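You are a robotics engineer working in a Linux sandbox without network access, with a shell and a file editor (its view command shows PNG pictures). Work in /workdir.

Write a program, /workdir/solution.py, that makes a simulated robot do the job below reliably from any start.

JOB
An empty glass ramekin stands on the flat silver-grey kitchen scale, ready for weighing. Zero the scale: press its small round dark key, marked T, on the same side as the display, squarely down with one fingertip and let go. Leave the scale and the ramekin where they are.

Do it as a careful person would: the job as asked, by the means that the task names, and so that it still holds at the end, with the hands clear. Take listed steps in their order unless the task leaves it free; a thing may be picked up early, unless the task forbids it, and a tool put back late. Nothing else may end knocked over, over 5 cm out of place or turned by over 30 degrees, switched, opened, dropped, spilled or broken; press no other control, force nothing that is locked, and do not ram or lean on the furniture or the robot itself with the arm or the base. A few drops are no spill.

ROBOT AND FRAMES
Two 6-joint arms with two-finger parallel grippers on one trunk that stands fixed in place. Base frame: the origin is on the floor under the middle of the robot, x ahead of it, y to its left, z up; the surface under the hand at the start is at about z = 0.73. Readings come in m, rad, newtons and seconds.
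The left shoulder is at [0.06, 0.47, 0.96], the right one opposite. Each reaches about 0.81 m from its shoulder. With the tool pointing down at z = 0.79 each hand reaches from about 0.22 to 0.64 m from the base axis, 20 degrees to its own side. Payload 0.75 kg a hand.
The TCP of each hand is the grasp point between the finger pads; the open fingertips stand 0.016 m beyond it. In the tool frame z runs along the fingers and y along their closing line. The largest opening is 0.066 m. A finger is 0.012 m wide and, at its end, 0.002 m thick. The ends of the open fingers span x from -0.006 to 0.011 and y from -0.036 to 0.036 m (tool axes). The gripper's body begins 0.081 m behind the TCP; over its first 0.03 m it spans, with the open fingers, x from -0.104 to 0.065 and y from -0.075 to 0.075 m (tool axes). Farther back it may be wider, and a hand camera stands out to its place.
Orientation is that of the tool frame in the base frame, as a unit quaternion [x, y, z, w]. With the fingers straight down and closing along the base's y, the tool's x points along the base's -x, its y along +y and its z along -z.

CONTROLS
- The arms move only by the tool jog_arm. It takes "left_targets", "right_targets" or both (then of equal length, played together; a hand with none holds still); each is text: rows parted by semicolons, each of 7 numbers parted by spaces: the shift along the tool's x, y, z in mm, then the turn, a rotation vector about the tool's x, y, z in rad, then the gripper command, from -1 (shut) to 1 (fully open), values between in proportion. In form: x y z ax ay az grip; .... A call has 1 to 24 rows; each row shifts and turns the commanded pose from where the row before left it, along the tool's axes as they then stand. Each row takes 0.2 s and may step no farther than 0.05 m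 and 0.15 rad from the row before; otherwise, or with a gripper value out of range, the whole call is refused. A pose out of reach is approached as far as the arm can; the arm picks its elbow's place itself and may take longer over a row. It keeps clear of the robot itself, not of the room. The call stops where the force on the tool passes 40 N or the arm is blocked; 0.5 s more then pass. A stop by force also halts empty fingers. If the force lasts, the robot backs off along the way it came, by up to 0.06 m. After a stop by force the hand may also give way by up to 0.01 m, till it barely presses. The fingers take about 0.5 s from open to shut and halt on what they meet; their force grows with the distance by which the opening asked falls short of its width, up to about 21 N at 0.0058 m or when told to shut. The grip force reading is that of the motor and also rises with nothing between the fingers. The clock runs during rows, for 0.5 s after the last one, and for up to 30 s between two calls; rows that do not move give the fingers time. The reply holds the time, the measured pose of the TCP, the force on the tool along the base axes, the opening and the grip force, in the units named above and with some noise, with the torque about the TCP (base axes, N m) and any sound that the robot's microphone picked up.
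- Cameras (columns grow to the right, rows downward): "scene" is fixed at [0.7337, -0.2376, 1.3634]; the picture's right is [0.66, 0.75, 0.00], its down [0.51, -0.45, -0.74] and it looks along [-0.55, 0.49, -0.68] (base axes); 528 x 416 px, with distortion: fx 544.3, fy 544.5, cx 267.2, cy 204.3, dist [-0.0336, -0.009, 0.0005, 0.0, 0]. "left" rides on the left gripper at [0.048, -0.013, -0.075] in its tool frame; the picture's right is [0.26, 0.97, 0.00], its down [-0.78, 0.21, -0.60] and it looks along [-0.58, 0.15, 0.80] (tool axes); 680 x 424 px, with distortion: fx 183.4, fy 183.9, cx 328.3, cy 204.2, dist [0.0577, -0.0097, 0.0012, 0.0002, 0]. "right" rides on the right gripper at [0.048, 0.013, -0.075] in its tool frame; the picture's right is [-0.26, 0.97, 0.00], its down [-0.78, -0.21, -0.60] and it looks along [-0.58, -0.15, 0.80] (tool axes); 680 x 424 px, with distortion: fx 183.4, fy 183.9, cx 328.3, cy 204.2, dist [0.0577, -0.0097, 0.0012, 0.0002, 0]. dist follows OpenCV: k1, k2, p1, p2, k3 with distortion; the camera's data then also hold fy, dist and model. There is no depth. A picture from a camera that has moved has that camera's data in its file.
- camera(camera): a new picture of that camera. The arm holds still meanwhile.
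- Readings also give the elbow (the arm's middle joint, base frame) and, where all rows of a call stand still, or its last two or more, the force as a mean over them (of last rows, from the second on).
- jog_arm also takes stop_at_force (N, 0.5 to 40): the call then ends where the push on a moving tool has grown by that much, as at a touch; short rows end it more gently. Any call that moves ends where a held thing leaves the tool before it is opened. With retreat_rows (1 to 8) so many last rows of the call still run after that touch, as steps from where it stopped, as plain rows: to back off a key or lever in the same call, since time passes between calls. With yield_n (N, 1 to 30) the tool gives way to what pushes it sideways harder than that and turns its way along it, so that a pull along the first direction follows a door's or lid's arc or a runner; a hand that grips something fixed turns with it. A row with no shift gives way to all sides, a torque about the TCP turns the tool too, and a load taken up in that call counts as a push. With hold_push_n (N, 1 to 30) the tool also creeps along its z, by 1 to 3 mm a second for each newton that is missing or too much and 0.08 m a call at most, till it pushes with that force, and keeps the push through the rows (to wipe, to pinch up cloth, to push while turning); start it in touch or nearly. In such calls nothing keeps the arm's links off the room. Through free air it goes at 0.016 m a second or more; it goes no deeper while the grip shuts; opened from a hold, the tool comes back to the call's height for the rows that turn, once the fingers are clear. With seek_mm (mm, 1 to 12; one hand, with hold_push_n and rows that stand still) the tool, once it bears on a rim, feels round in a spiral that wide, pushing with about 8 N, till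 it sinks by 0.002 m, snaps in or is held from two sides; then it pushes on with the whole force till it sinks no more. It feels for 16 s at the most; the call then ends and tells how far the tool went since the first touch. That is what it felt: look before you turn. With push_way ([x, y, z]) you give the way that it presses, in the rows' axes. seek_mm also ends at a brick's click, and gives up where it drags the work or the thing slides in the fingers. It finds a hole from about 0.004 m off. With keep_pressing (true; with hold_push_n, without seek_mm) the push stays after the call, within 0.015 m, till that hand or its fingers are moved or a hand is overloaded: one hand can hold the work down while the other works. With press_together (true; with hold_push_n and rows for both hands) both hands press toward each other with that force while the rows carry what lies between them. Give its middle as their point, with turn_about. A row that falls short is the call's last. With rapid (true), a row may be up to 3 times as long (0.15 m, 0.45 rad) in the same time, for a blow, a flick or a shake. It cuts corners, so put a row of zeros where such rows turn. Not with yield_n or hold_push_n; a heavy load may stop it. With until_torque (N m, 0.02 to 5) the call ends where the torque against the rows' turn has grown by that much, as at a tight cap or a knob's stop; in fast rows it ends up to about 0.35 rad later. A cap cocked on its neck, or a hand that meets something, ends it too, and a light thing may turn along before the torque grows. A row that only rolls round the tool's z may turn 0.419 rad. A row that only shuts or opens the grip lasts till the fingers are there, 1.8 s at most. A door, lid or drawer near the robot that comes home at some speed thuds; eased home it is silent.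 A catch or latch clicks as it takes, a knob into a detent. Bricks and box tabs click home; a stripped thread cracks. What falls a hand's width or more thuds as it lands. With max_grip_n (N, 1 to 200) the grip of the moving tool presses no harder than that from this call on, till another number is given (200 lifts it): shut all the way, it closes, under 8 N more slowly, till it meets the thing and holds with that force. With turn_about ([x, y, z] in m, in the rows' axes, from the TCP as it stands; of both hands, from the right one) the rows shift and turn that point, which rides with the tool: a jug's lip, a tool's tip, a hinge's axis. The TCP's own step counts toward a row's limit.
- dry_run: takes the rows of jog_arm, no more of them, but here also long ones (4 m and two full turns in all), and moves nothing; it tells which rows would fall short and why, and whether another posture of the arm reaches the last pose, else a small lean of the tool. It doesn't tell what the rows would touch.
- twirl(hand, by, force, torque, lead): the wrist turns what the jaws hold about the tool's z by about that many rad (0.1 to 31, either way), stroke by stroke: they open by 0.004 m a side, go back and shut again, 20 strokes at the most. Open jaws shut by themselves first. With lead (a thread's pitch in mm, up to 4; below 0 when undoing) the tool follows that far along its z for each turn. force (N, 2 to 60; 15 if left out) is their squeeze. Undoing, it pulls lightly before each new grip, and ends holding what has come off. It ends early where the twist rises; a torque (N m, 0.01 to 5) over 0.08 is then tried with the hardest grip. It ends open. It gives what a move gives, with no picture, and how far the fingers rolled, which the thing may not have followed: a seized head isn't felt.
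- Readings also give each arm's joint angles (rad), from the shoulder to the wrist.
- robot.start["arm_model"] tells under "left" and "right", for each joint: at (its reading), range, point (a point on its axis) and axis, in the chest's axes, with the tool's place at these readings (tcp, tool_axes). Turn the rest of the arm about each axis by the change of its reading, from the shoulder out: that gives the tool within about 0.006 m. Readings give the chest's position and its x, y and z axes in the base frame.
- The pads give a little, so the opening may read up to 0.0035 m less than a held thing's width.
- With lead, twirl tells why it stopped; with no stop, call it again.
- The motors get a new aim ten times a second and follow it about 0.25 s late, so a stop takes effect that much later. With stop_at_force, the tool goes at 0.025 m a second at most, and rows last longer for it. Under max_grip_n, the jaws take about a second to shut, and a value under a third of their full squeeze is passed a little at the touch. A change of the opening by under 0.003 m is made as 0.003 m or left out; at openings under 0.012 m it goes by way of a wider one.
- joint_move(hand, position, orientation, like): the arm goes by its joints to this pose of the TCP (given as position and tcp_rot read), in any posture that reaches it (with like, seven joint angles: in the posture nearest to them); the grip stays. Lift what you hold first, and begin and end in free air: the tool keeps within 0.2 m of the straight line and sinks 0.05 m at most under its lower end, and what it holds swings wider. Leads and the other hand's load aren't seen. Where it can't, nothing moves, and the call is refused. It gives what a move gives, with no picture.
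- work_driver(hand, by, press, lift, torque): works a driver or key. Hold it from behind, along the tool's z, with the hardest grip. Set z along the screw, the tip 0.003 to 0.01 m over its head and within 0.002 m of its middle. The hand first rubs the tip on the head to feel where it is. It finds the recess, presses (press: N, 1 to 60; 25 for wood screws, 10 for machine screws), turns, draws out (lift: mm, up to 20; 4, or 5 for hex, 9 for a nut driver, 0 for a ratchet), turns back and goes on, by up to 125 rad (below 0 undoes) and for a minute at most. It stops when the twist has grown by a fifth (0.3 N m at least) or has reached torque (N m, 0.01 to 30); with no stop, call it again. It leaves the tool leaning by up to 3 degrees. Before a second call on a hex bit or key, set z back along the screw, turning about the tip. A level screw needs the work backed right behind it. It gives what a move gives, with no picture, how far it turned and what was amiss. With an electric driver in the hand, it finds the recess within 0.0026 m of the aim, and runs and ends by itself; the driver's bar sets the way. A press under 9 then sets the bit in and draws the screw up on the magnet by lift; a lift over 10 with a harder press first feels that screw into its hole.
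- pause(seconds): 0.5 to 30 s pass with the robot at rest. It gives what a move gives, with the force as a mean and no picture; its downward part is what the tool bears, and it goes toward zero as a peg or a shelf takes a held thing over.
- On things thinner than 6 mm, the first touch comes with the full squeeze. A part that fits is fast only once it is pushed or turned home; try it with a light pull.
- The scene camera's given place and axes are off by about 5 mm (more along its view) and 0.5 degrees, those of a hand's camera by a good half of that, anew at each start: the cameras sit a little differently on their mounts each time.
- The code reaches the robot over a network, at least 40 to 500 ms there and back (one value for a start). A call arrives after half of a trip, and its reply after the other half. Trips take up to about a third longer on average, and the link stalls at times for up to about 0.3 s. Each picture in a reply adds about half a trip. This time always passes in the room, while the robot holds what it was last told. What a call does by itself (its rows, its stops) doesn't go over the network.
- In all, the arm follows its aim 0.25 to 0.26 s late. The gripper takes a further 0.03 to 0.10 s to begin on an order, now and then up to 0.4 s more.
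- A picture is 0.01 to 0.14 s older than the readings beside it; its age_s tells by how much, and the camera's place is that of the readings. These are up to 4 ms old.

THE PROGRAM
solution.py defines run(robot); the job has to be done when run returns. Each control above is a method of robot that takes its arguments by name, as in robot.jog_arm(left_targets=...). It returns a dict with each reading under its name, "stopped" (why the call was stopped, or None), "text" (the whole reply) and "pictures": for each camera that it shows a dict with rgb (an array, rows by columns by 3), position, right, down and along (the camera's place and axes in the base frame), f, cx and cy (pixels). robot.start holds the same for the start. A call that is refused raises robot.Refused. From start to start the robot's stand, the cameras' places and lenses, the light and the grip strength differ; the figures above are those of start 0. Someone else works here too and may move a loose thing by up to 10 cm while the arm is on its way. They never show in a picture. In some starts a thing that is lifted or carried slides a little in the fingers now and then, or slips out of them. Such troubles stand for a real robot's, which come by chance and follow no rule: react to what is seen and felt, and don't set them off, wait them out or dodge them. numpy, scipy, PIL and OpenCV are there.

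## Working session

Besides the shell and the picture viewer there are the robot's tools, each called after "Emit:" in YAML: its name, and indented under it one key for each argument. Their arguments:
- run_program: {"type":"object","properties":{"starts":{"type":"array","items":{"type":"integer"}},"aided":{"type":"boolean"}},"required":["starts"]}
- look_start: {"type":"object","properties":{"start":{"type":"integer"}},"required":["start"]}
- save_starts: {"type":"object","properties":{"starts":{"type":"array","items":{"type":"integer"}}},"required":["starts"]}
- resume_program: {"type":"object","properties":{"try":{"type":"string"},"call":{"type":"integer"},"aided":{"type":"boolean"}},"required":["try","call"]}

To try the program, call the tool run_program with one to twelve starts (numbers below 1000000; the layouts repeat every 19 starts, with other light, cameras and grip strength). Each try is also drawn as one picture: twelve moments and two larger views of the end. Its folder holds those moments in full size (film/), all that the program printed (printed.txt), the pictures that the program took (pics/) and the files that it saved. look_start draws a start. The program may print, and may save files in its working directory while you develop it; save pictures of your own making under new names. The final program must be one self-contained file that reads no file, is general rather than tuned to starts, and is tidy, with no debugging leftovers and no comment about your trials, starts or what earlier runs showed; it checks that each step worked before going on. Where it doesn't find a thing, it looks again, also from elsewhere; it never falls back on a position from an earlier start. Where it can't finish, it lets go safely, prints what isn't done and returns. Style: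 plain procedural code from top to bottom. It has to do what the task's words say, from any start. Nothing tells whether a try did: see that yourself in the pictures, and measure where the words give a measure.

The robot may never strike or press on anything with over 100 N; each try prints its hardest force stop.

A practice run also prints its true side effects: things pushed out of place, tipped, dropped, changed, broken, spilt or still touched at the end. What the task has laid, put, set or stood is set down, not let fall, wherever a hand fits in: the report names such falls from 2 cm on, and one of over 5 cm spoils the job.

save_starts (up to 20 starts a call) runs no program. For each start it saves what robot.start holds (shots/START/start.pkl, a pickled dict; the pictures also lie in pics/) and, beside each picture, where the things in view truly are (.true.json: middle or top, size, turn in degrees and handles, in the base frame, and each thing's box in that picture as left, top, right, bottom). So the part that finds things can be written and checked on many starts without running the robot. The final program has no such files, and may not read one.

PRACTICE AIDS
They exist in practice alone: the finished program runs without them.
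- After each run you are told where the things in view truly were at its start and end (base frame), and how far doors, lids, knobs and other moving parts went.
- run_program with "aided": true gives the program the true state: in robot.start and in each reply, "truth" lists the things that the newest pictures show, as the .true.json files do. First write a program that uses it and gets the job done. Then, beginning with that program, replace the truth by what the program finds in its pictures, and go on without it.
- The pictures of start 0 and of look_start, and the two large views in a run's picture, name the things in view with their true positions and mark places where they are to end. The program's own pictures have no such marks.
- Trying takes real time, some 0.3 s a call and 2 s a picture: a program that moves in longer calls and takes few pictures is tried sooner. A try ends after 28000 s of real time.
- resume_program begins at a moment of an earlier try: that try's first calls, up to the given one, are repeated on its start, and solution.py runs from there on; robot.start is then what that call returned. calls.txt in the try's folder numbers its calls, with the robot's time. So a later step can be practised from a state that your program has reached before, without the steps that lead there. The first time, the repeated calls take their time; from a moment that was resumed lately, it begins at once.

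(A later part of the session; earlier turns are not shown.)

View /workdir/my/scenes0.png

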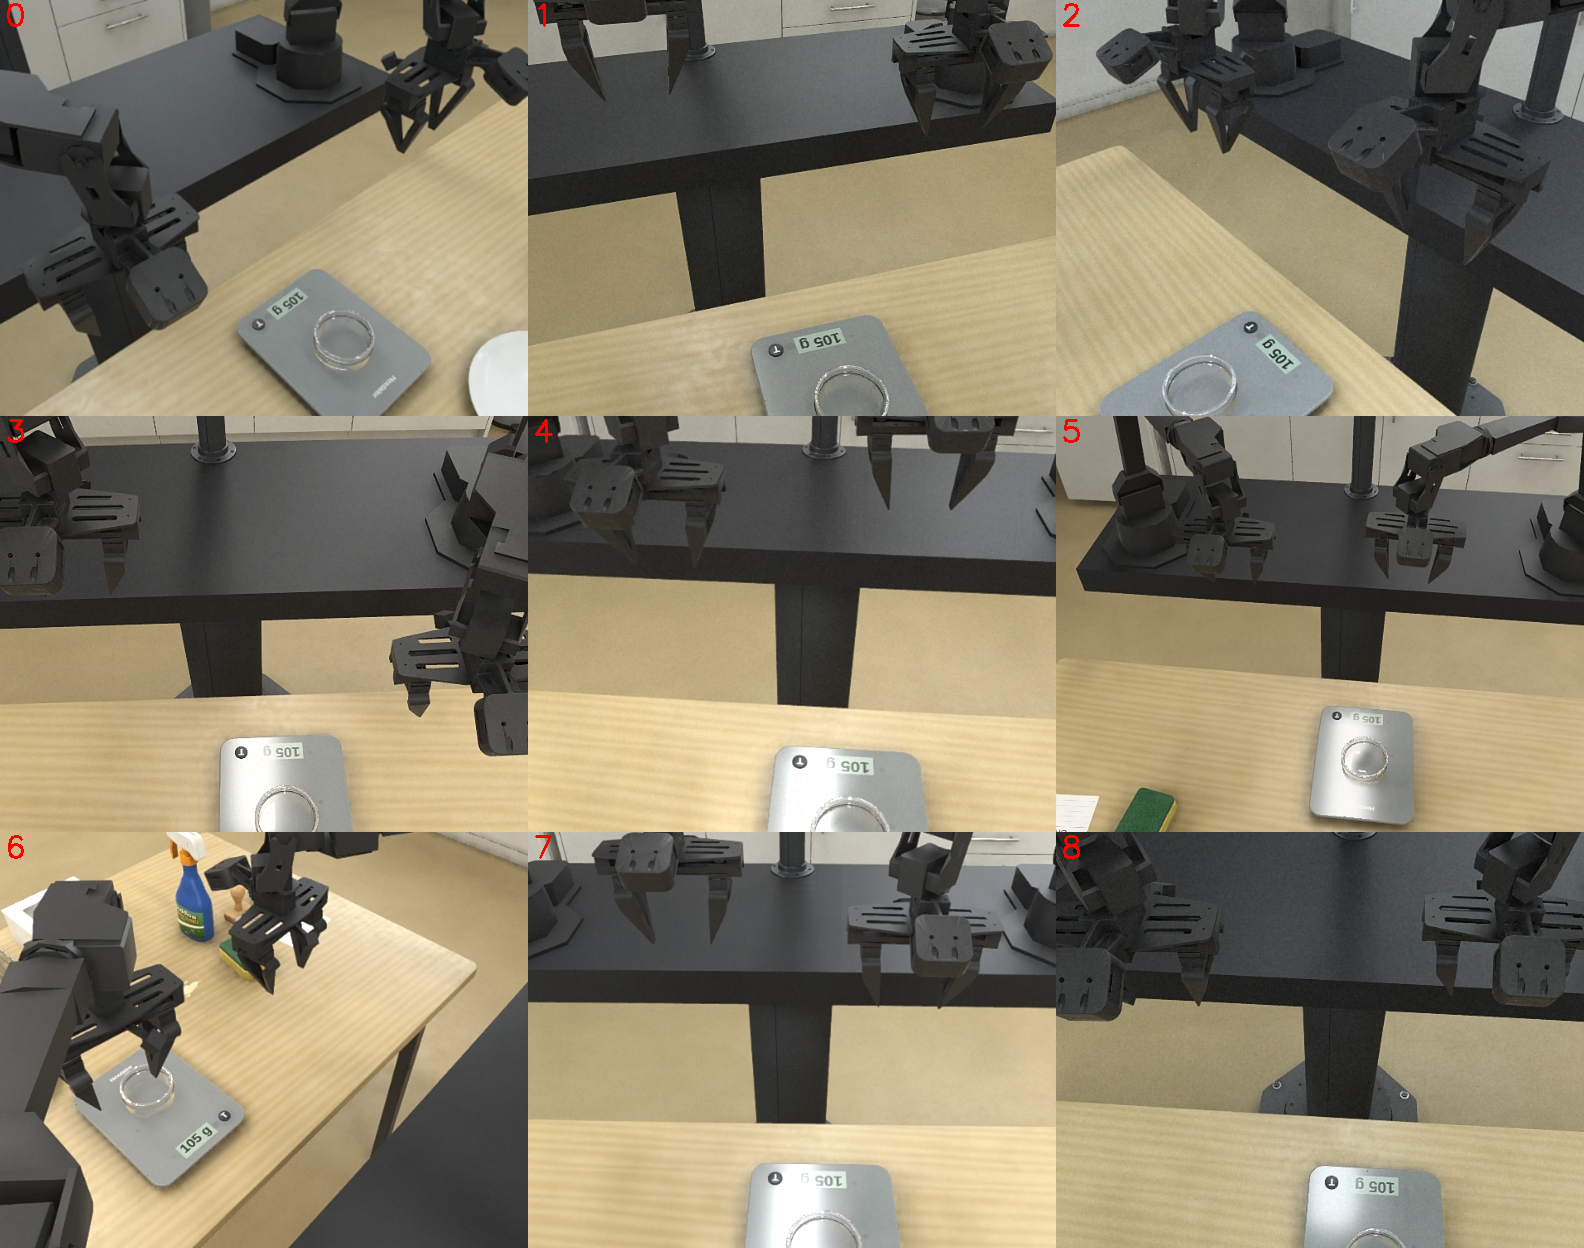

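View /workdir/my/scenes1.png

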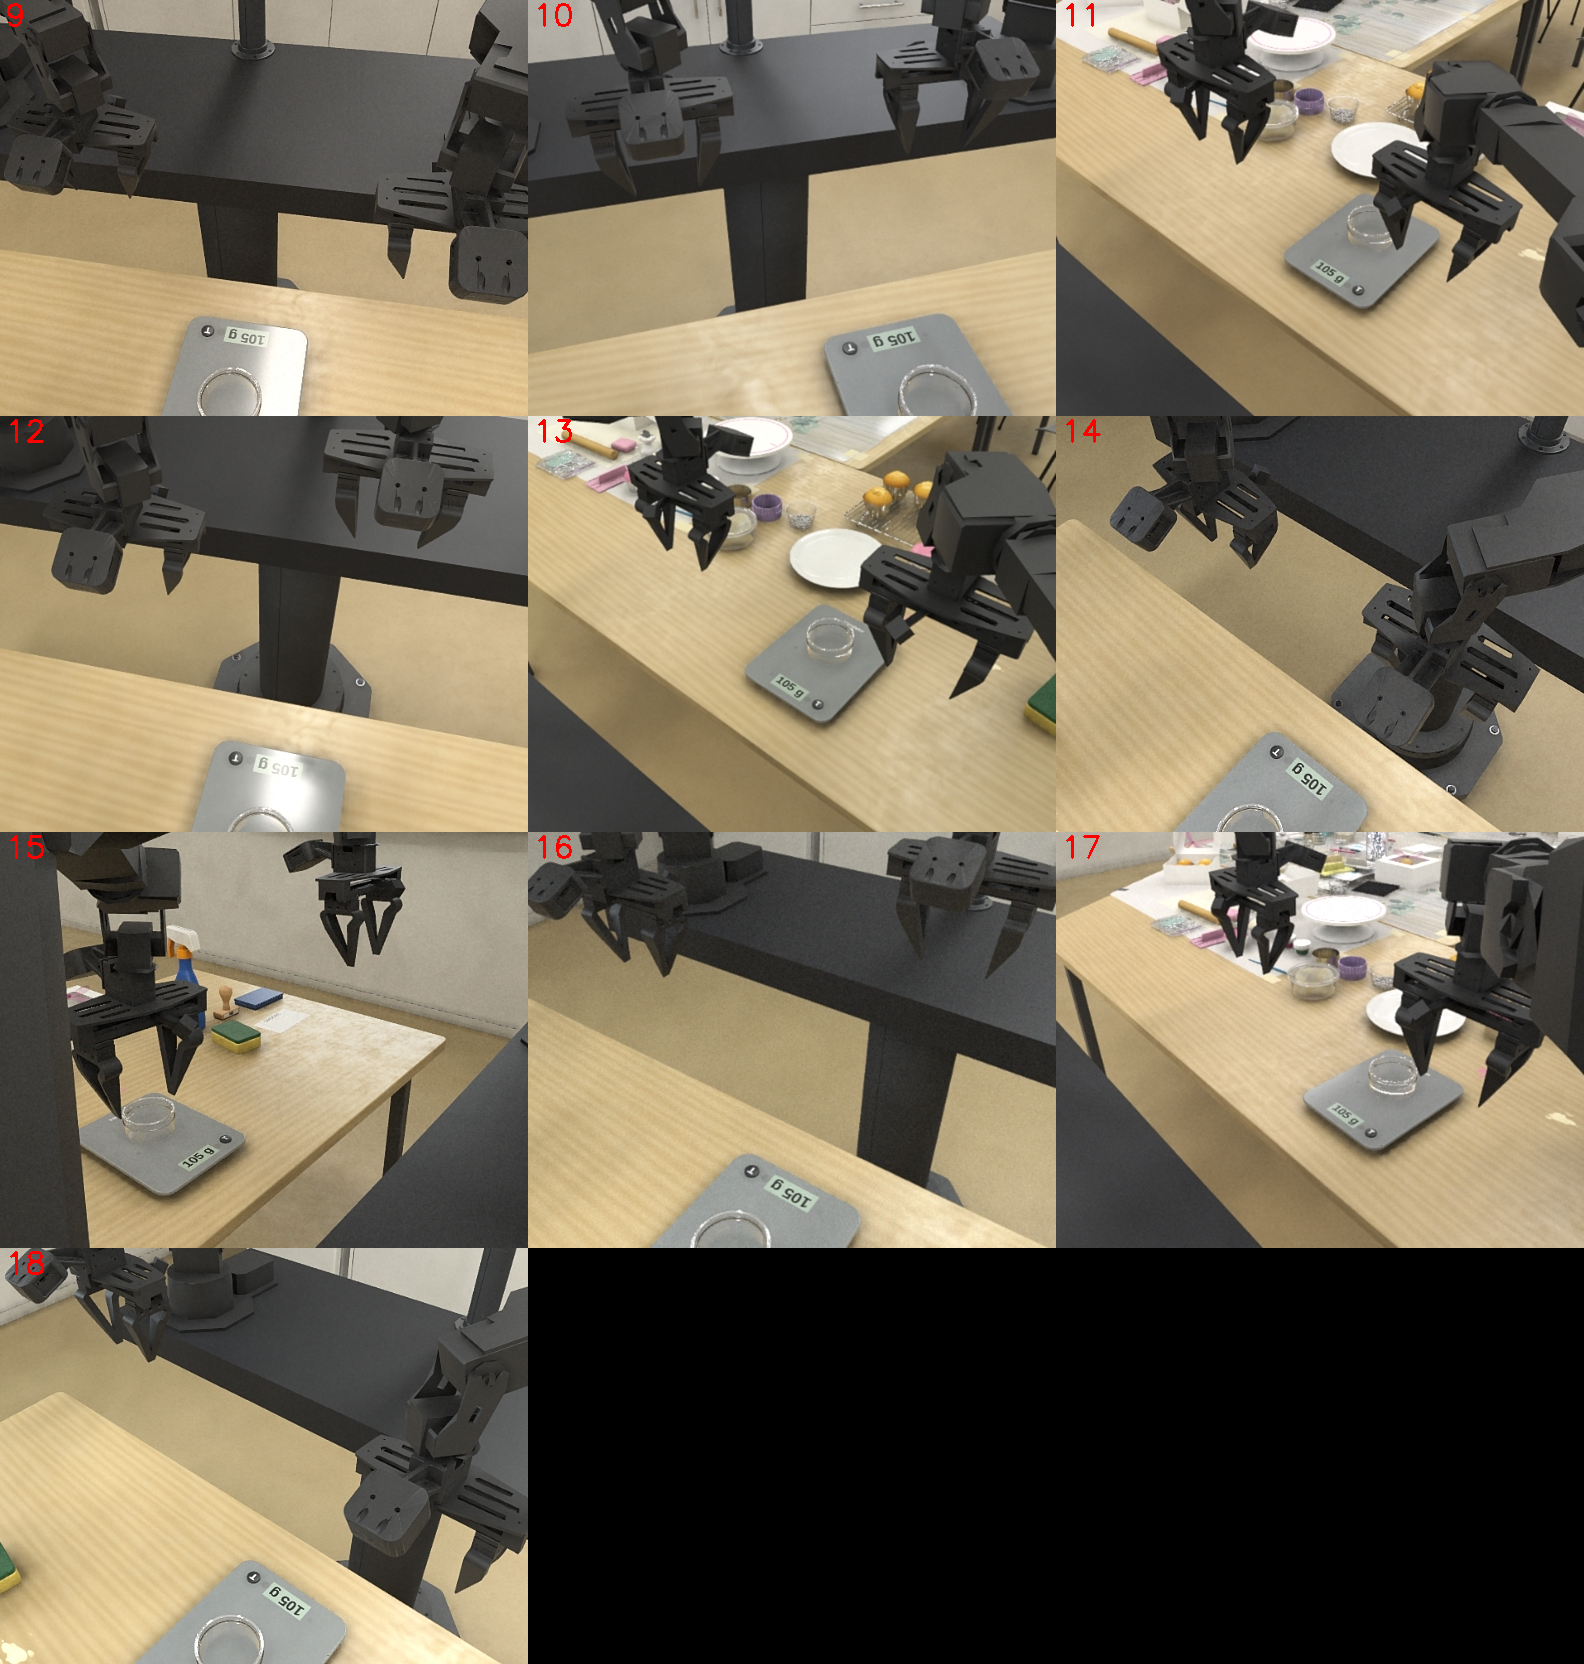

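```bash
cd /workdir; python3 -c "
import cv2,numpy as np
for c in ['left','right']:
    ims=[]
    for i in [1,2,3,4,5,6,7,8]:
        im=cv2.imread(f'shots/{i}/pics/000_{c}.png')
        cv2.putText(im,str(i),(5,25),0,1,(0,0,255),2); ims.append(im)
    cv2.imwrite(f'my/{c}.png',np.vstack([np.hstack(ims[k:k+2]) for k in range(0,len(ims),2)]))
import pickle
for i in range(19):
    s=pickle.load(open(f'shots/{i}/start.pkl','rb'))
    p=s['pictures']
    print(i,[ (c,p[c]['f'],p[c]['cx'],p[c]['cy'],p[c]['model'],p[c]['rgb'].shape) for c in p], s['right_tcp_rot'], s['chest position'])
"
```

```text
0 [('scene', 544.3, 267.2, 204.3, 'radial', (416, 528, 3)), ('right', 183.4, 328.3, 204.2, 'radial', (424, 680, 3)), ('left', 183.4, 328.3, 204.2, 'radial', (424, 680, 3))] [0.0, 1.0, -0.005, -0.005] [0.0, 0.0, 0.96]
1 [('scene', 544.3, 267.2, 204.3, 'radial', (416, 528, 3)), ('right', 183.4, 328.3, 204.2, 'radial', (424, 680, 3)), ('left', 183.4, 328.3, 204.2, 'radial', (424, 680, 3))] [0.0, 1.0, -0.005, -0.003] [-0.0001, -0.0001, 0.96]
2 [('scene', 544.3, 267.2, 204.3, 'radial', (416, 528, 3)), ('right', 183.4, 328.3, 204.2, 'radial', (424, 680, 3)), ('left', 183.4, 328.3, 204.2, 'radial', (424, 680, 3))] [-0.001, 1.0, -0.004, -0.004] [0.0001, -0.0001, 0.9601]
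3 [('scene', 544.3, 267.2, 204.3, 'radial', (416, 528, 3)), ('right', 183.4, 328.3, 204.2, 'radial', (424, 680, 3)), ('left', 183.4, 328.3, 204.2, 'radial', (424, 680, 3))] [0.0, 1.0, -0.004, -0.004] [0.0003, -0.0002, 0.96]
4 [('scene', 544.3, 267.2, 204.3, 'radial', (416, 528, 3)), ('right', 183.4, 328.3, 204.2, 'radial', (424, 680, 3)), ('left', 183.4, 328.3, 204.2, 'radial', (424, 680, 3))] [0.0, 1.0, -0.004, -0.003] [-0.0001, -0.0001, 0.9599]
5 [('scene', 544.3, 267.2, 204.3, 'radial', (416, 528, 3)), ('right', 183.4, 328.3, 204.2, 'radial', (424, 680, 3)), ('left', 183.4, 328.3, 204.2, 'radial', (424, 680, 3))] [0.0, 1.0, -0.003, -0.004] [-0.0002, 0.0001, 0.96]
6 [('scene', 544.3, 267.2, 204.3, 'radial', (416, 528, 3)), ('right', 183.4, 328.3, 204.2, 'radial', (424, 680, 3)), ('left', 183.4, 328.3, 204.2, 'radial', (424, 680, 3))] [-0.001, 1.0, -0.006, -0.004] [-0.0, 0.0001, 0.96]
7 [('scene', 544.3, 267.2, 204.3, 'radial', (416, 528, 3)), ('right', 183.4, 328.3, 204.2, 'radial', (424, 680, 3)), ('left', 183.4, 328.3, 204.2, 'radial', (424, 680, 3))] [0.0, 1.0, -0.005, -0.003] [0.0002, -0.0003, 0.9601]
8 [('scene', 544.3, 267.2, 204.3, 'radial', (416, 528, 3)), ('right', 183.4, 328.3, 204.2, 'radial', (424, 680, 3)), ('left', 183.4, 328.3, 204.2, 'radial', (424, 680, 3))] [-0.001, 1.0, -0.004, -0.004] [-0.0, -0.0, 0.9599]
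9 [('scene', 544.3, 267.2, 204.3, 'radial', (416, 528, 3)), ('right', 183.4, 328.3, 204.2, 'radial', (424, 680, 3)), ('left', 183.4, 328.3, 204.2, 'radial', (424, 680, 3))] [0.0, 1.0, -0.005, -0.004] [-0.0003, 0.0001, 0.96]
10 [('scene', 544.3, 267.2, 204.3, 'radial', (416, 528, 3)), ('right', 183.4, 328.3, 204.2, 'radial', (424, 680, 3)), ('left', 183.4, 328.3, 204.2, 'radial', (424, 680, 3))] [-0.001, 1.0, -0.004, -0.005] [-0.0001, 0.0, 0.96]
11 [('scene', 544.3, 267.2, 204.3, 'radial', (416, 528, 3)), ('right', 183.4, 328.3, 204.2, 'radial', (424, 680, 3)), ('left', 183.4, 328.3, 204.2, 'radial', (424, 680, 3))] [-0.001, 1.0, -0.004, -0.004] [-0.0001, 0.0001, 0.9599]
12 [('scene', 544.3, 267.2, 204.3, 'radial', (416, 528, 3)), ('right', 183.4, 328.3, 204.2, 'radial', (424, 680, 3)), ('left', 183.4, 328.3, 204.2, 'radial', (424, 680, 3))] [-0.001, 1.0, -0.004, -0.004] [-0.0001, 0.0002, 0.96]
13 [('scene', 544.3, 267.2, 204.3, 'radial', (416, 528, 3)), ('right', 183.4, 328.3, 204.2, 'radial', (424, 680, 3)), ('left', 183.4, 328.3, 204.2, 'radial', (424, 680, 3))] [0.0, 1.0, -0.004, -0.004] [-0.0, 0.0001, 0.9599]
14 [('scene', 544.3, 267.2, 204.3, 'radial', (416, 528, 3)), ('right', 183.4, 328.3, 204.2, 'radial', (424, 680, 3)), ('left', 183.4, 328.3, 204.2, 'radial', (424, 680, 3))] [0.0, 1.0, -0.004, -0.005] [0.0001, -0.0, 0.9599]
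15 [('scene', 544.3, 267.2, 204.3, 'radial', (416, 528, 3)), ('right', 183.4, 328.3, 204.2, 'radial', (424, 680, 3)), ('left', 183.4, 328.3, 204.2, 'radial', (424, 680, 3))] [0.0, 1.0, -0.004, -0.003] [0.0001, 0.0001, 0.9601]
16 [('scene', 544.3, 267.2, 204.3, 'radial', (416, 528, 3)), ('right', 183.4, 328.3, 204.2, 'radial', (424, 680, 3)), ('left', 183.4, 328.3, 204.2, 'radial', (424, 680, 3))] [-0.001, 1.0, -0.003, -0.005] [-0.0001, 0.0001, 0.96]
17 [('scene', 544.3, 267.2, 204.3, 'radial', (416, 528, 3)), ('right', 183.4, 328.3, 204.2, 'radial', (424, 680, 3)), ('left', 183.4, 328.3, 204.2, 'radial', (424, 680, 3))] [0.0, 1.0, -0.005, -0.003] [0.0, -0.0001, 0.96]
18 [('scene', 544.3, 267.2, 204.3, 'radial', (416, 528, 3)), ('right', 183.4, 328.3, 204.2, 'radial', (424, 680, 3)), ('left', 183.4, 328.3, 204.2, 'radial', (424, 680, 3))] [-0.001, 1.0, -0.004, -0.004] [-0.0002, 0.0001, 0.9598]
```

View /workdir/my/right.png

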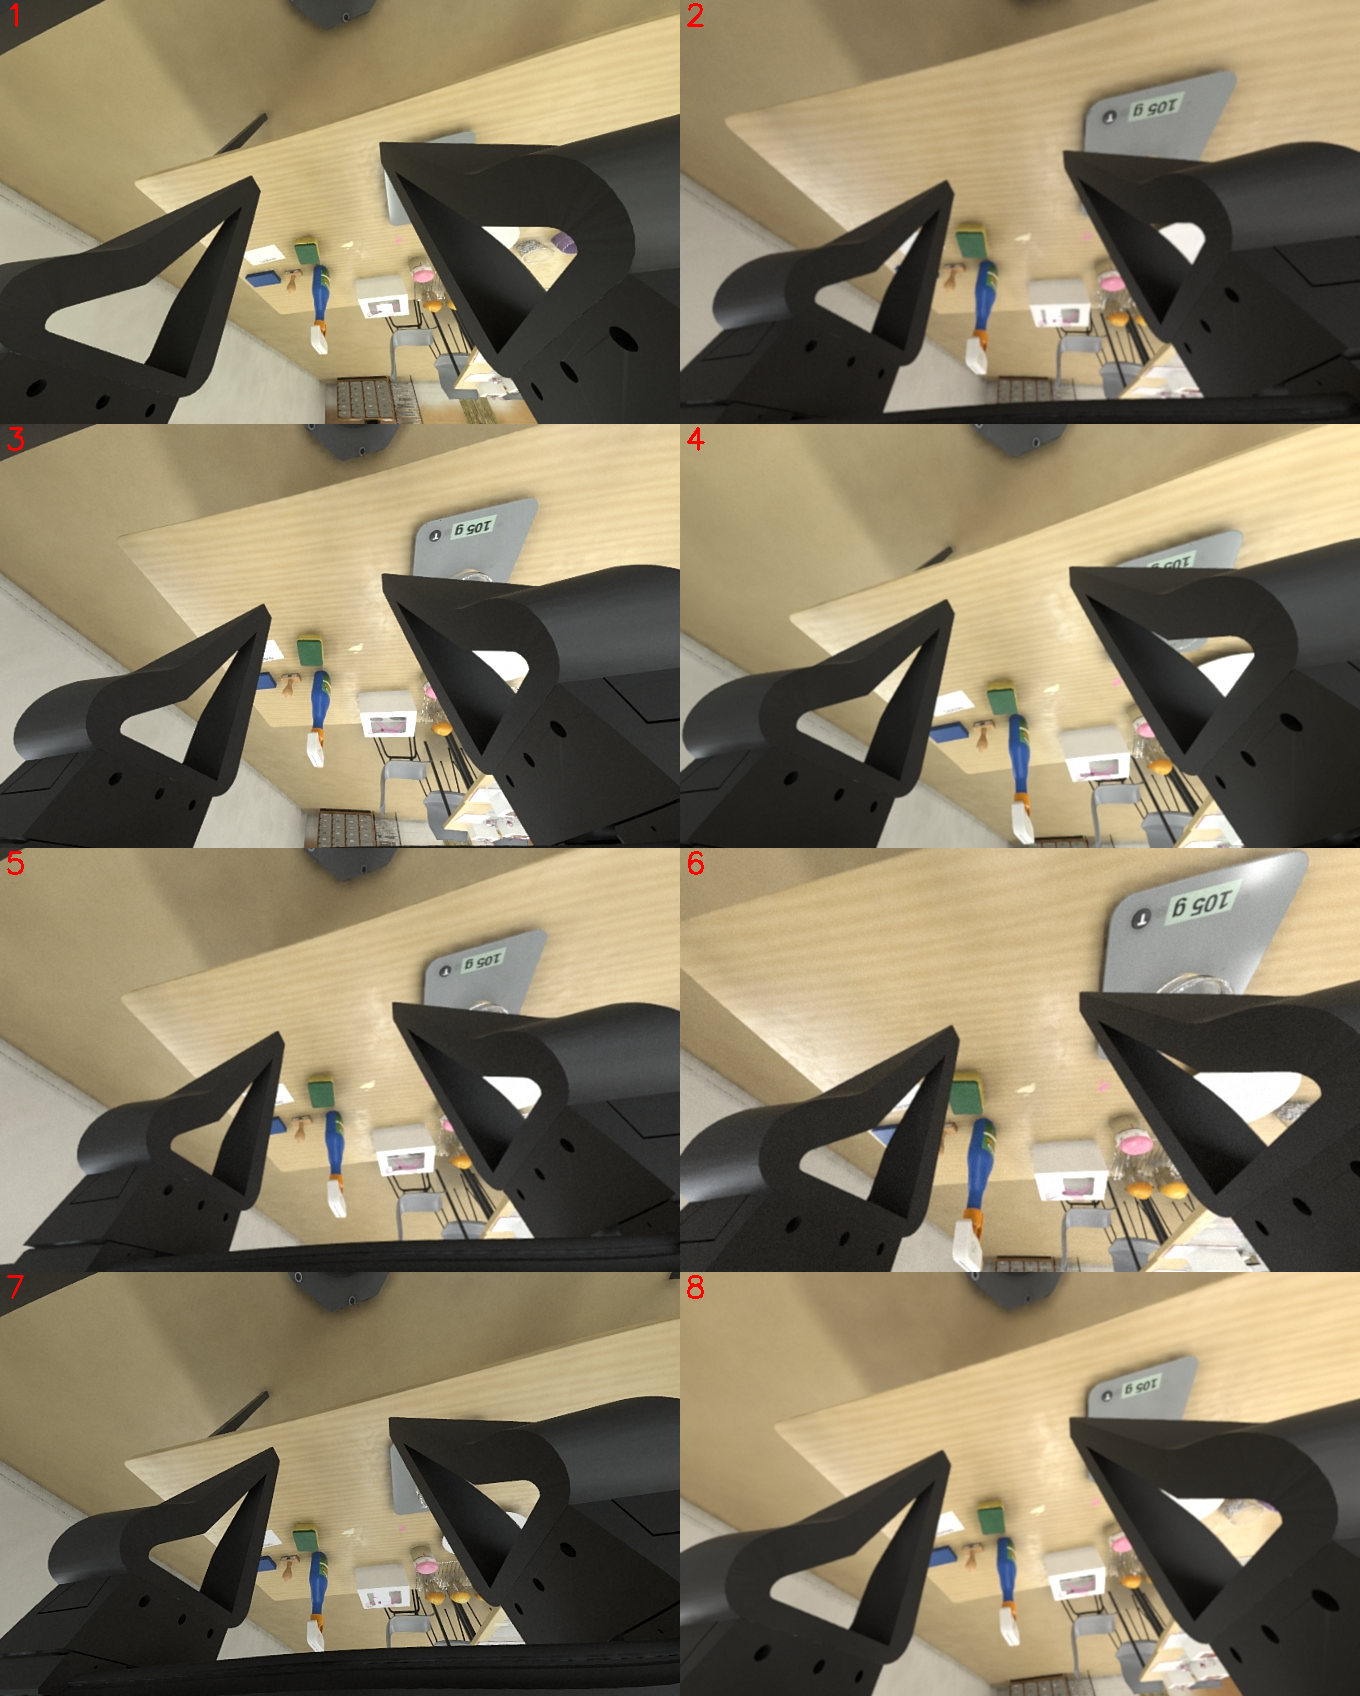

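```bash
cd /workdir; cat > my/util.py <<'E'
import numpy as np, cv2, pickle, json
def proj(p,P):
    P=np.asarray(P,float); R=np.array([p['right'],p['down'],p['along']])
    q=(P-np.array(p['position']))@R.T
    x=q[...,0]/q[...,2]; y=q[...,1]/q[...,2]
    k1,k2,p1,p2,k3=p['dist']; r2=x*x+y*y; k=1+k1*r2+k2*r2**2+k3*r2**3
    u=x*k+2*p1*x*y+p2*(r2+2*x*x); v=y*k+p1*(r2+2*y*y)+2*p2*x*y
    return np.stack([u*p['f']+p['cx'],v*p['fy']+p['cy']],-1)
def rect(p,c,z,half=0.12,res=0.0005):
    a=np.arange(-half,half,res)
    Y,X=np.meshgrid(c[1]-a,c[0]-a)
    uv=proj(p,np.stack([X,Y,X*0+z],-1)).astype('f4')
    return cv2.remap(p['rgb'],uv[...,0],uv[...,1],cv2.INTER_CUBIC)
def truth(i):
    d={}
    for c in ['scene','left','right']:
        for o in json.load(open(f'/workdir/shots/{i}/pics/000_{c}.true.json'))['things']: d[o['name']]=o
    return d
def start(i): return pickle.load(open(f'/workdir/shots/{i}/start.pkl','rb'))
E
python3 -c "
import sys; sys.path.insert(0,'my')
from util import *
from scipy.spatial.transform import Rotation as Rot
ims=[]
for i in [0,1,2,7,10,14]:
    s=start(i); t=truth(i); k=np.array(t['kitchen scale tare button']['centre'])
    im=rect(s['pictures']['scene'],k+[0.03,0.05,0],0.748,0.1,0.0004)
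    cv2.drawMarker(im,(250+125,250+75),(255,0,0),0,8)
    ims.append(im[...,::-1])
cv2.imwrite('my/rect.png',np.vstack([np.hstack(ims[:3]),np.hstack(ims[3:])]))
for i in range(19):
    s=start(i)
    o=[]
    for h in ['left','right']:
        R=Rot.from_quat(s[h+'_tcp_rot']).as_matrix(); p=s['pictures'][h]
        o+=[np.round(R.T@(p['position']-s[h+'_position']),4),np.round(R.T@p['along'],2)]
    print(i,*o)
"
```

```text
0 [ 0.048  -0.0126 -0.0744] [-0.58  0.15  0.8 ] [ 0.0469  0.0125 -0.0739] [-0.58 -0.15  0.8 ]
1 [ 0.0482 -0.0125 -0.0739] [-0.58  0.15  0.8 ] [ 0.0471  0.0124 -0.0746] [-0.58 -0.15  0.8 ]
2 [ 0.0482 -0.0129 -0.0743] [-0.58  0.15  0.8 ] [ 0.0486  0.0121 -0.0745] [-0.58 -0.15  0.8 ]
3 [ 0.0483 -0.0131 -0.0741] [-0.58  0.16  0.8 ] [ 0.0477  0.0137 -0.0739] [-0.58 -0.15  0.8 ]
4 [ 0.0478 -0.013  -0.0741] [-0.58  0.15  0.8 ] [ 0.048   0.0111 -0.0741] [-0.58 -0.15  0.8 ]
5 [ 0.0481 -0.0128 -0.0743] [-0.58  0.15  0.8 ] [ 0.0473  0.0124 -0.0742] [-0.58 -0.15  0.8 ]
6 [ 0.0487 -0.0128 -0.0741] [-0.58  0.15  0.8 ] [ 0.048   0.0137 -0.0741] [-0.58 -0.15  0.8 ]
7 [ 0.0482 -0.0129 -0.0742] [-0.58  0.15  0.8 ] [ 0.0479  0.0142 -0.0739] [-0.58 -0.15  0.8 ]
8 [ 0.0481 -0.0128 -0.0741] [-0.58  0.15  0.8 ] [ 0.047   0.0129 -0.0739] [-0.58 -0.15  0.8 ]
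9 [ 0.048  -0.0127 -0.0741] [-0.58  0.15  0.8 ] [ 0.0468  0.0125 -0.0743] [-0.58 -0.15  0.8 ]
10 [ 0.0464 -0.0127 -0.0723] [-0.58  0.15  0.8 ] [ 0.0492  0.0122 -0.0741] [-0.58 -0.15  0.8 ]
11 [ 0.0483 -0.0129 -0.0742] [-0.58  0.15  0.8 ] [ 0.0496  0.0121 -0.074 ] [-0.58 -0.15  0.8 ]
12 [ 0.048  -0.0128 -0.0745] [-0.58  0.15  0.8 ] [ 0.0497  0.013  -0.0741] [-0.58 -0.15  0.8 ]
13 [ 0.0484 -0.0126 -0.0741] [-0.58  0.15  0.8 ] [ 0.0478  0.0142 -0.0743] [-0.58 -0.15  0.8 ]
14 [ 0.0482 -0.0126 -0.0743] [-0.58  0.15  0.8 ] [ 0.0473  0.0117 -0.0741] [-0.58 -0.15  0.8 ]
15 [ 0.0482 -0.0128 -0.0741] [-0.58  0.15  0.8 ] [ 0.0476  0.012  -0.0741] [-0.58 -0.16  0.8 ]
16 [ 0.0477 -0.0128 -0.0744] [-0.57  0.15  0.8 ] [ 0.047   0.0128 -0.0744] [-0.57 -0.15  0.8 ]
17 [ 0.0479 -0.0127 -0.0743] [-0.58  0.15  0.8 ] [ 0.0469  0.0133 -0.0742] [-0.58 -0.15  0.8 ]
18 [ 0.0483 -0.0125 -0.0742] [-0.58  0.15  0.8 ] [ 0.0472  0.0132 -0.074 ] [-0.58 -0.16  0.8 ]
```

View /workdir/my/rect.png

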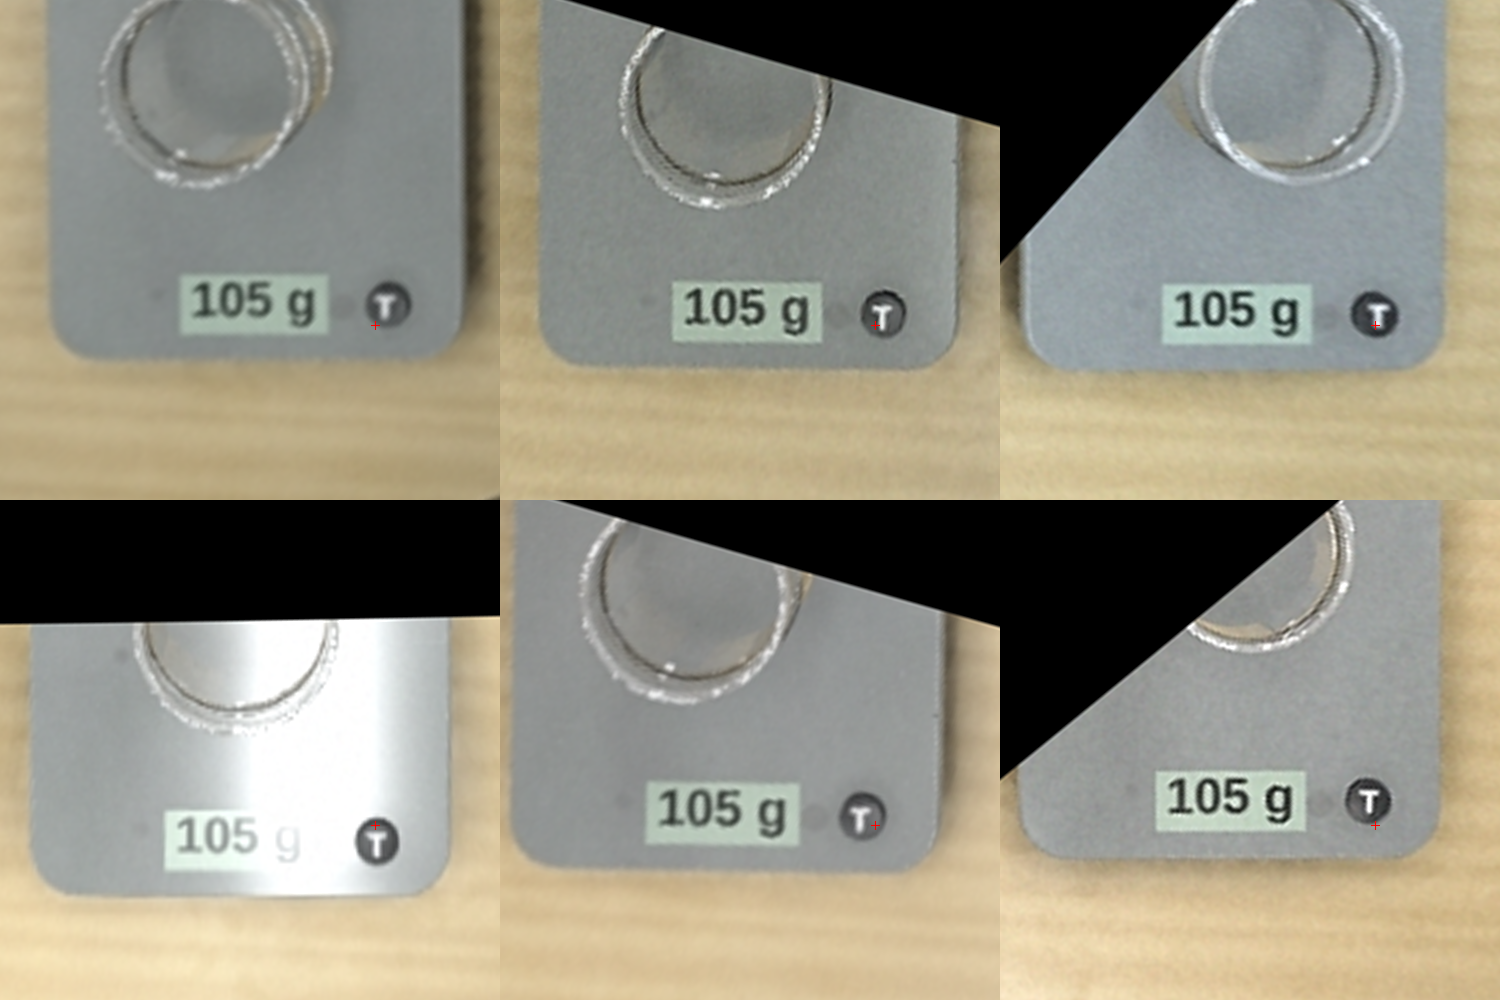

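```bash
cd /workdir; cat > solution.py <<'E'
import numpy as np, pickle
from scipy.spatial.transform import Rotation as Rot
LOG=[]
def pose(r,h): return np.array(r[h+'_position']), Rot.from_quat(r[h+'_tcp_rot']).as_matrix()
def rows(p0,R0,p1,R1,grip=1,step=0.03,turn=0.12,still=0):
    w=Rot.from_matrix(R0.T@R1).as_rotvec()
    n=max(1,int(np.ceil(max(np.linalg.norm(p1-p0)/step,np.linalg.norm(w)/turn))))
    out=[];R=R0
    for i in range(n):
        d=R.T@(p1-p0)/n*1000
        out.append(' '.join(f'{v:.5f}' for v in [*d,*(w/n),grip])); R=R@Rot.from_rotvec(w/n).as_matrix()
    out+=[f'0 0 0 0 0 0 {grip}']*still
    return '; '.join(out)
def show(tag,r,h,aim=None):
    p,R=pose(r,h)
    s=f"{tag}: t={r['time_s']} p={p} F={r[h+'_force']} T={r[h+'_ft_torque']} stop={r['stopped']} pics={list(r.get('pictures',{}))}"
    if aim: s+=f" err={np.round((p-aim[0])*1000,1)} rot={np.round(np.degrees(Rot.from_matrix(R@aim[1].T).as_rotvec()),2)}"
    print(s); LOG.append((tag,r)); pickle.dump(LOG,open('log.pkl','wb'))
def run(robot):
    s=robot.start
    T={o['name']:o for o in (s['truth']['things'] if isinstance(s['truth'],dict) else s['truth'])}
    key=np.array(T['kitchen scale tare button']['handles'][0])
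    p,R=pose(s,'right')
    r=robot.jog_arm(right_targets=rows(p,R,p+[-0.03,-0.15,0.02],R)); show('park',r,'right'); print(r['text'])
    h='left'
    rad=key[:2]-[0.06,0.47]; d=np.linalg.norm(rad); rad=np.append(rad/d,0)
    lean=max(0,np.arcsin((d-0.034-0.585)/0.216)); print('lean',np.degrees(lean))
    z=np.array([0,0,-1])*np.cos(lean)+rad*np.sin(lean); y=-(rad*np.cos(lean)+np.array([0,0,1])*np.sin(lean))
    R1=np.stack([np.cross(y,z),y,z],1)
    tip=np.array([0,-0.034,0.016])
    aim=pose(r,h)
    for hh in [0.12,0.06,0.03]:
        p1=key+[0,0,hh]-R1@tip
        t=rows(*aim,p1,R1,still=2)
        if hh==0.12: print(robot.dry_run(left_targets=t)['text'])
        r=robot.jog_arm(left_targets=t); aim=(p1,R1); show(f'h{hh}',r,h,aim); print(r[h+'_joint angles'])
        r=robot.camera(camera=h); show('cam',r,h,aim)
    print(r['text'])
    r=robot.camera(camera='scene'); show('cam',r,h,aim)
    for i in range(3):
        r=robot.jog_arm(left_targets='0 0 0 0 0 0 1'); show('zero',r,h,aim)
    for d in [(2,0,0),(2,0,0),(2,0,0),(-2,0,0),(-2,0,0),(-2,0,0),(0,2,0),(0,2,0),(0,2,0),(0,-2,0),(0,-2,0),(0,-2,0)]:
        p1=aim[0]+np.array(d)/1000
        r=robot.jog_arm(left_targets=rows(*aim,p1,R1)); aim=(p1,R1); show(f'{d}',r,h,aim)
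    r=robot.camera(camera=h); show('cam',r,h,aim)
E
```

```text
(no output)
```

Emit:
run_program:
  starts: [1]
  aided: true

```text
start 1: the program crashed; ended at 4 s after 4 calls; force stops 0; side effects: none; picture: runs/002_start1/film.png
truly, at the start (base frame, m): kitchen scale tare button middle [0.494, -0.005, 0.749], slid to -0.0 (shut 0.0, open 0.002); glass ramekin middle [0.598, 0.05, 0.767], turned -90.0 degrees; kitchen scale middle [0.58, 0.05, 0.738], turned -90.0 degrees; buttercream tub lid middle [0.75, 0.425, 0.772], turned -150.0 degrees
truly, at the end (base frame, m): kitchen scale tare button middle [0.494, -0.005, 0.749], slid to -0.0 (shut 0.0, open 0.002); glass ramekin middle [0.598, 0.05, 0.767], turned -90.0 degrees; kitchen scale middle [0.58, 0.05, 0.738], turned -90.0 degrees; side plate middle [0.82, 0.19, 0.739], turned -90.0 degrees; sponge middle [0.73, -0.29, 0.746]
truly, parts that move: kitchen scale tare button slides from 0 (shut) to 2 (open) mm: -0 at the start, -0 to -0 on the way, -0 at the end; dial turns from 0 (shut) to 355 (open) degrees: 0 at the start, 0 to 0 on the way, 0 at the end
park: t=1.8 p=[ 0.3065 -0.2626  1.0508] F=[11.2, 9.6, 5.2] T=[0.02, 0.07, -0.05] stop=None pics=[]
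time_s: 1.8
left_position: [0.418, 0.2245, 0.9876]
left_tcp_rot: [0.001, 1.0, 0.004, -0.005]
left_force: [-4.0, 1.6, -3.0]
left_ft_torque: [-0.15, -0.39, 0.01]
left_finger_gap: 0.0661
left_gripper_force: 0.1
left_joint angles: [0.6, 0.279, 0.0, 1.442, 0.0, 1.433, 0.599]
left_elbow: [0.1751, 0.3911, 1.2318]
right_position: [0.3065, -0.2626, 1.0508]
right_tcp_rot: [0.0, 1.0, -0.007, -0.009]
right_force: [11.2, 9.6, 5.2]
right_ft_torque: [0.02, 0.07, -0.05]
right_finger_gap: 0.0661
right_gripper_force: 0.0
right_joint angles: [0.7, -0.106, 0.0, 1.724, 0.0, 1.546, 0.698]
right_elbow: [0.081, -0.4521, 1.2649]
right joints allow a turn about the tool's z of: [2.269, -3.665]
chest position: [-0.0001, -0.0001, 0.96]
chest axes: [[1.0, 0.0, 0.0], [0.0, 1.0, 0.0], [0.0, 0.0, 1.0]]
lean 6.489763954487686
every row is in reach
h0.12: t=4.4 p=[0.4711 0.0233 0.8859] F=[-21.2, 24.9, -4.0] T=[-0.39, -0.22, -0.02] stop=None pics=[] err=[1.1 2.  3.8] rot=[ 0.19 -0.24 -0.01]
[0.829, 1.004, 0.0, 0.524, -0.003, 1.501, 1.567]
Traceback (most recent call last):
  File "solution.py", line 37, in run
    r=robot.camera(camera=h); show('cam',r,h,aim)
                              ~~~~^^^^^^^^^^^^^^^
  File "solution.py", line 15, in show
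    p,R=pose(r,h)
        ~~~~^^^^^
  File "solution.py", line 4, in pose
    def pose(r,h): return np.array(r[h+'_position']), Rot.from_quat(r[h+'_tcp_rot']).as_matrix()
                                   ~^^^^^^^^^^^^^^^
KeyError: 'left_position'
```

```bash
cd /workdir; python3 - <<'E'
s=open('solution.py').read()
s=s.replace("    p,R=pose(r,h)\n    s=f","    if h+'_position' not in r:\n        print(tag,list(r)); LOG.append((tag,r)); pickle.dump(LOG,open('log.pkl','wb')); return\n    p,R=pose(r,h)\n    s=f")
s=s.replace("; print(r['text'])\n    h='left'","\n    h='left'")
open('solution.py','w').write(s)
E
```

```text
(no output)
```

Emit:
run_program:
  starts: [1]
  aided: true

```text
start 1: the program ran to its end; ended at 19 s after 25 calls; force stops 0; side effects: none; picture: runs/003_start1/film.png
truly, at the start (base frame, m): kitchen scale tare button middle [0.494, -0.005, 0.749], slid to -0.0 (shut 0.0, open 0.002); glass ramekin middle [0.598, 0.05, 0.767], turned -90.0 degrees; kitchen scale middle [0.58, 0.05, 0.738], turned -90.0 degrees; buttercream tub lid middle [0.75, 0.425, 0.772], turned -150.0 degrees
truly, at the end (base frame, m): kitchen scale tare button middle [0.494, -0.005, 0.749], slid to -0.0 (shut 0.0, open 0.002); kitchen scale middle [0.58, 0.05, 0.738], turned -90.0 degrees; glass ramekin middle [0.598, 0.05, 0.767], turned -90.0 degrees; side plate middle [0.82, 0.19, 0.739], turned -90.0 degrees; sponge middle [0.73, -0.29, 0.746]
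truly, parts that move: kitchen scale tare button slides from 0 (shut) to 2 (open) mm: -0 at the start, -0 to -0 on the way, -0 at the end; dial turns from 0 (shut) to 355 (open) degrees: 0 at the start, 0 to 0 on the way, 0 at the end
5, 0.35, -0.01] stop=None pics=[] err=[ 2.5 -0.1  8. ] rot=[ 0.02 -0.43 -0.12]
[0.829, 1.063, 0.0, 0.693, -0.003, 1.265, 1.567]
cam ['stopped', 'text', 'taken', 'truth', 'pictures']
taken
cam ['stopped', 'text', 'taken', 'truth', 'pictures']
zero: t=8.2 p=[0.4723 0.0213 0.7997] F=[3.0, -3.3, 5.3] T=[0.26, 0.38, 0.0] stop=None pics=[] err=[2.3 0.  7.6] rot=[ 0.02 -0.43 -0.12]
zero: t=9.0 p=[0.4721 0.0213 0.7994] F=[2.7, -2.5, 4.4] T=[0.26, 0.35, 0.0] stop=None pics=[] err=[2.1 0.  7.3] rot=[ 0.13 -0.39 -0.12]
zero: t=9.8 p=[0.472  0.0214 0.7991] F=[2.8, -1.6, 4.1] T=[0.2, 0.33, 0.0] stop=None pics=[] err=[2.  0.1 7. ] rot=[ 0.13 -0.39 -0.12]
(2, 0, 0): t=10.5 p=[0.472  0.0214 0.7958] F=[-20.9, 22.6, 1.4] T=[-0.37, -0.24, 0.03] stop=None pics=[] err=[0.  0.1 3.7] rot=[ 0.19 -0.24 -0.12]
(2, 0, 0): t=11.4 p=[0.4742 0.0215 0.7952] F=[-21.7, 23.0, 1.8] T=[-0.41, -0.25, 0.05] stop=None pics=[] err=[0.2 0.2 3.1] rot=[ 0.19 -0.23  0.09]
(2, 0, 0): t=12.2 p=[0.4765 0.0214 0.7948] F=[-21.9, 22.4, 1.9] T=[-0.33, -0.24, 0.06] stop=None pics=[] err=[0.5 0.1 2.7] rot=[ 0.19 -0.23  0.09]
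(-2, 0, 0): t=12.9 p=[0.4765 0.0214 0.7947] F=[-5.2, 6.7, 1.4] T=[-0.18, -0.12, 0.05] stop=None pics=[] err=[2.5 0.1 2.6] rot=[ 0.19 -0.23  0.09]
(-2, 0, 0): t=13.7 p=[0.474  0.0238 0.7885] F=[12.7, -13.7, 1.9] T=[0.31, 0.34, 0.0] stop=None pics=[] err=[ 2.   2.5 -3.6] rot=[0.74 0.23 0.1 ]
(-2, 0, 0): t=14.4 p=[0.4704 0.0259 0.7803] F=[18.5, -19.7, -2.7] T=[0.28, 0.38, -0.02] stop=None pics=[] err=[  0.4   4.6 -11.8] rot=[ 1.26  0.79 -0.01]
(0, 2, 0): t=15.2 p=[0.4683 0.0281 0.7748] F=[22.8, -24.0, -5.5] T=[0.26, 0.39, 0.03] stop=None pics=[] err=[ -1.7   4.8 -17.3] rot=[ 1.65  1.07 -0.05]
(0, 2, 0): t=16.0 p=[0.4665 0.0297 0.7724] F=[23.7, -25.3, -5.7] T=[0.3, 0.35, 0.04] stop=None pics=[] err=[ -3.5   4.4 -19.7] rot=[ 1.93  1.3  -0.05]
(0, 2, 0): t=16.9 p=[0.4667 0.0314 0.7731] F=[16.9, -19.4, -5.4] T=[0.17, 0.22, 0.09] stop=None pics=[] err=[ -3.3   4.1 -19. ] rot=[ 1.82  1.26 -0.05]
(0, -2, 0): t=17.6 p=[0.4667 0.0315 0.7731] F=[0.2, -0.8, -6.9] T=[-0.17, -0.05, 0.02] stop=None pics=[] err=[ -3.3   6.2 -19. ] rot=[1.82 1.26 0.09]
(0, -2, 0): t=18.4 p=[0.4697 0.0281 0.7803] F=[-10.9, 11.8, -3.5] T=[-0.39, -0.24, -0.03] stop=None pics=[] err=[ -0.3   4.8 -11.8] rot=[1.19 0.65 0.1 ]
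(0, -2, 0): t=19.2 p=[0.4717 0.0249 0.7882] F=[-15.9, 18.4, -1.8] T=[-0.37, -0.26, -0.03] stop=None pics=[] err=[ 1.7  3.6 -3.9] rot=[ 0.75  0.22 -0.01]
cam ['stopped', 'text', 'taken', 'truth', 'pictures']
```

```bash
cd /workdir; cat runs/003_start1/printed.txt | head -14; ls -R runs/003_start1; cat runs/003_start1/calls.txt | cut -c1-200 | head -12; python3 -c "
import cv2,numpy as np,glob
f=sorted(glob.glob('runs/003_start1/pics/*left.png')); print(f)
ims=[cv2.imread(x) for x in f][-4:]
cv2.imwrite('my/a.png',np.vstack([np.hstack(ims[:2]),np.hstack(ims[2:4])]))
"
```

```text
park: t=1.8 p=[ 0.3065 -0.2626  1.0508] F=[11.2, 9.6, 5.2] T=[0.02, 0.07, -0.05] stop=None pics=[]
lean 6.489763954487686
every row is in reach
h0.12: t=4.4 p=[0.4711 0.0233 0.8859] F=[-21.2, 24.9, -4.0] T=[-0.39, -0.22, -0.02] stop=None pics=[] err=[1.1 2.  3.8] rot=[ 0.19 -0.24 -0.01]
[0.829, 1.004, 0.0, 0.524, -0.003, 1.501, 1.567]
cam ['stopped', 'text', 'taken', 'truth', 'pictures']
h0.06: t=5.8 p=[0.4729 0.0209 0.8309] F=[4.2, -4.5, 5.5] T=[0.26, 0.42, -0.01] stop=None pics=[] err=[ 2.9 -0.4  8.8] rot=[-0.09 -0.47 -0.01]
[0.829, 1.031, 0.0, 0.651, -0.003, 1.339, 1.567]
cam ['stopped', 'text', 'taken', 'truth', 'pictures']
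h0.03: t=7.3 p=[0.4725 0.0212 0.8001] F=[4.7, -4.4, 5.0] T=[0.25, 0.35, -0.01] stop=None pics=[] err=[ 2.5 -0.1  8. ] rot=[ 0.02 -0.43 -0.12]
[0.829, 1.063, 0.0, 0.693, -0.003, 1.265, 1.567]
cam ['stopped', 'text', 'taken', 'truth', 'pictures']
taken
cam ['stopped', 'text', 'taken', 'truth', 'pictures']
runs/003_start1:
calls.txt
film
film.png
log.pkl
pics
printed.txt
solution.py

runs/003_start1/film:
00_0s.png
01_0s.png
02_6s.png
03_6s.png
04_7s.png
05_7s.png
06_13s.png
07_13s.png
08_18s.png
09_18s.png
10_19s.png
11_19s.png

runs/003_start1/pics:
000_left.json
000_left.png
000_right.json
000_right.png
000_scene.json
000_scene.png
004_left.json
004_left.png
007_left.json
007_left.png
009_left.json
009_left.png
010_scene.json
010_scene.png
028_left.json
028_left.png
1 1.8 s jog_arm
2 1.8 s dry_run
3 4.4 s jog_arm
4 4.4 s camera
5 5.8 s jog_arm
6 5.9 s camera
7 7.3 s jog_arm
8 7.3 s camera
9 7.4 s camera
10 8.2 s jog_arm
11 9.0 s jog_arm
12 9.8 s jog_arm
['runs/003_start1/pics/000_left.png', 'runs/003_start1/pics/004_left.png', 'runs/003_start1/pics/007_left.png', 'runs/003_start1/pics/009_left.png', 'runs/003_start1/pics/028_left.png']
```

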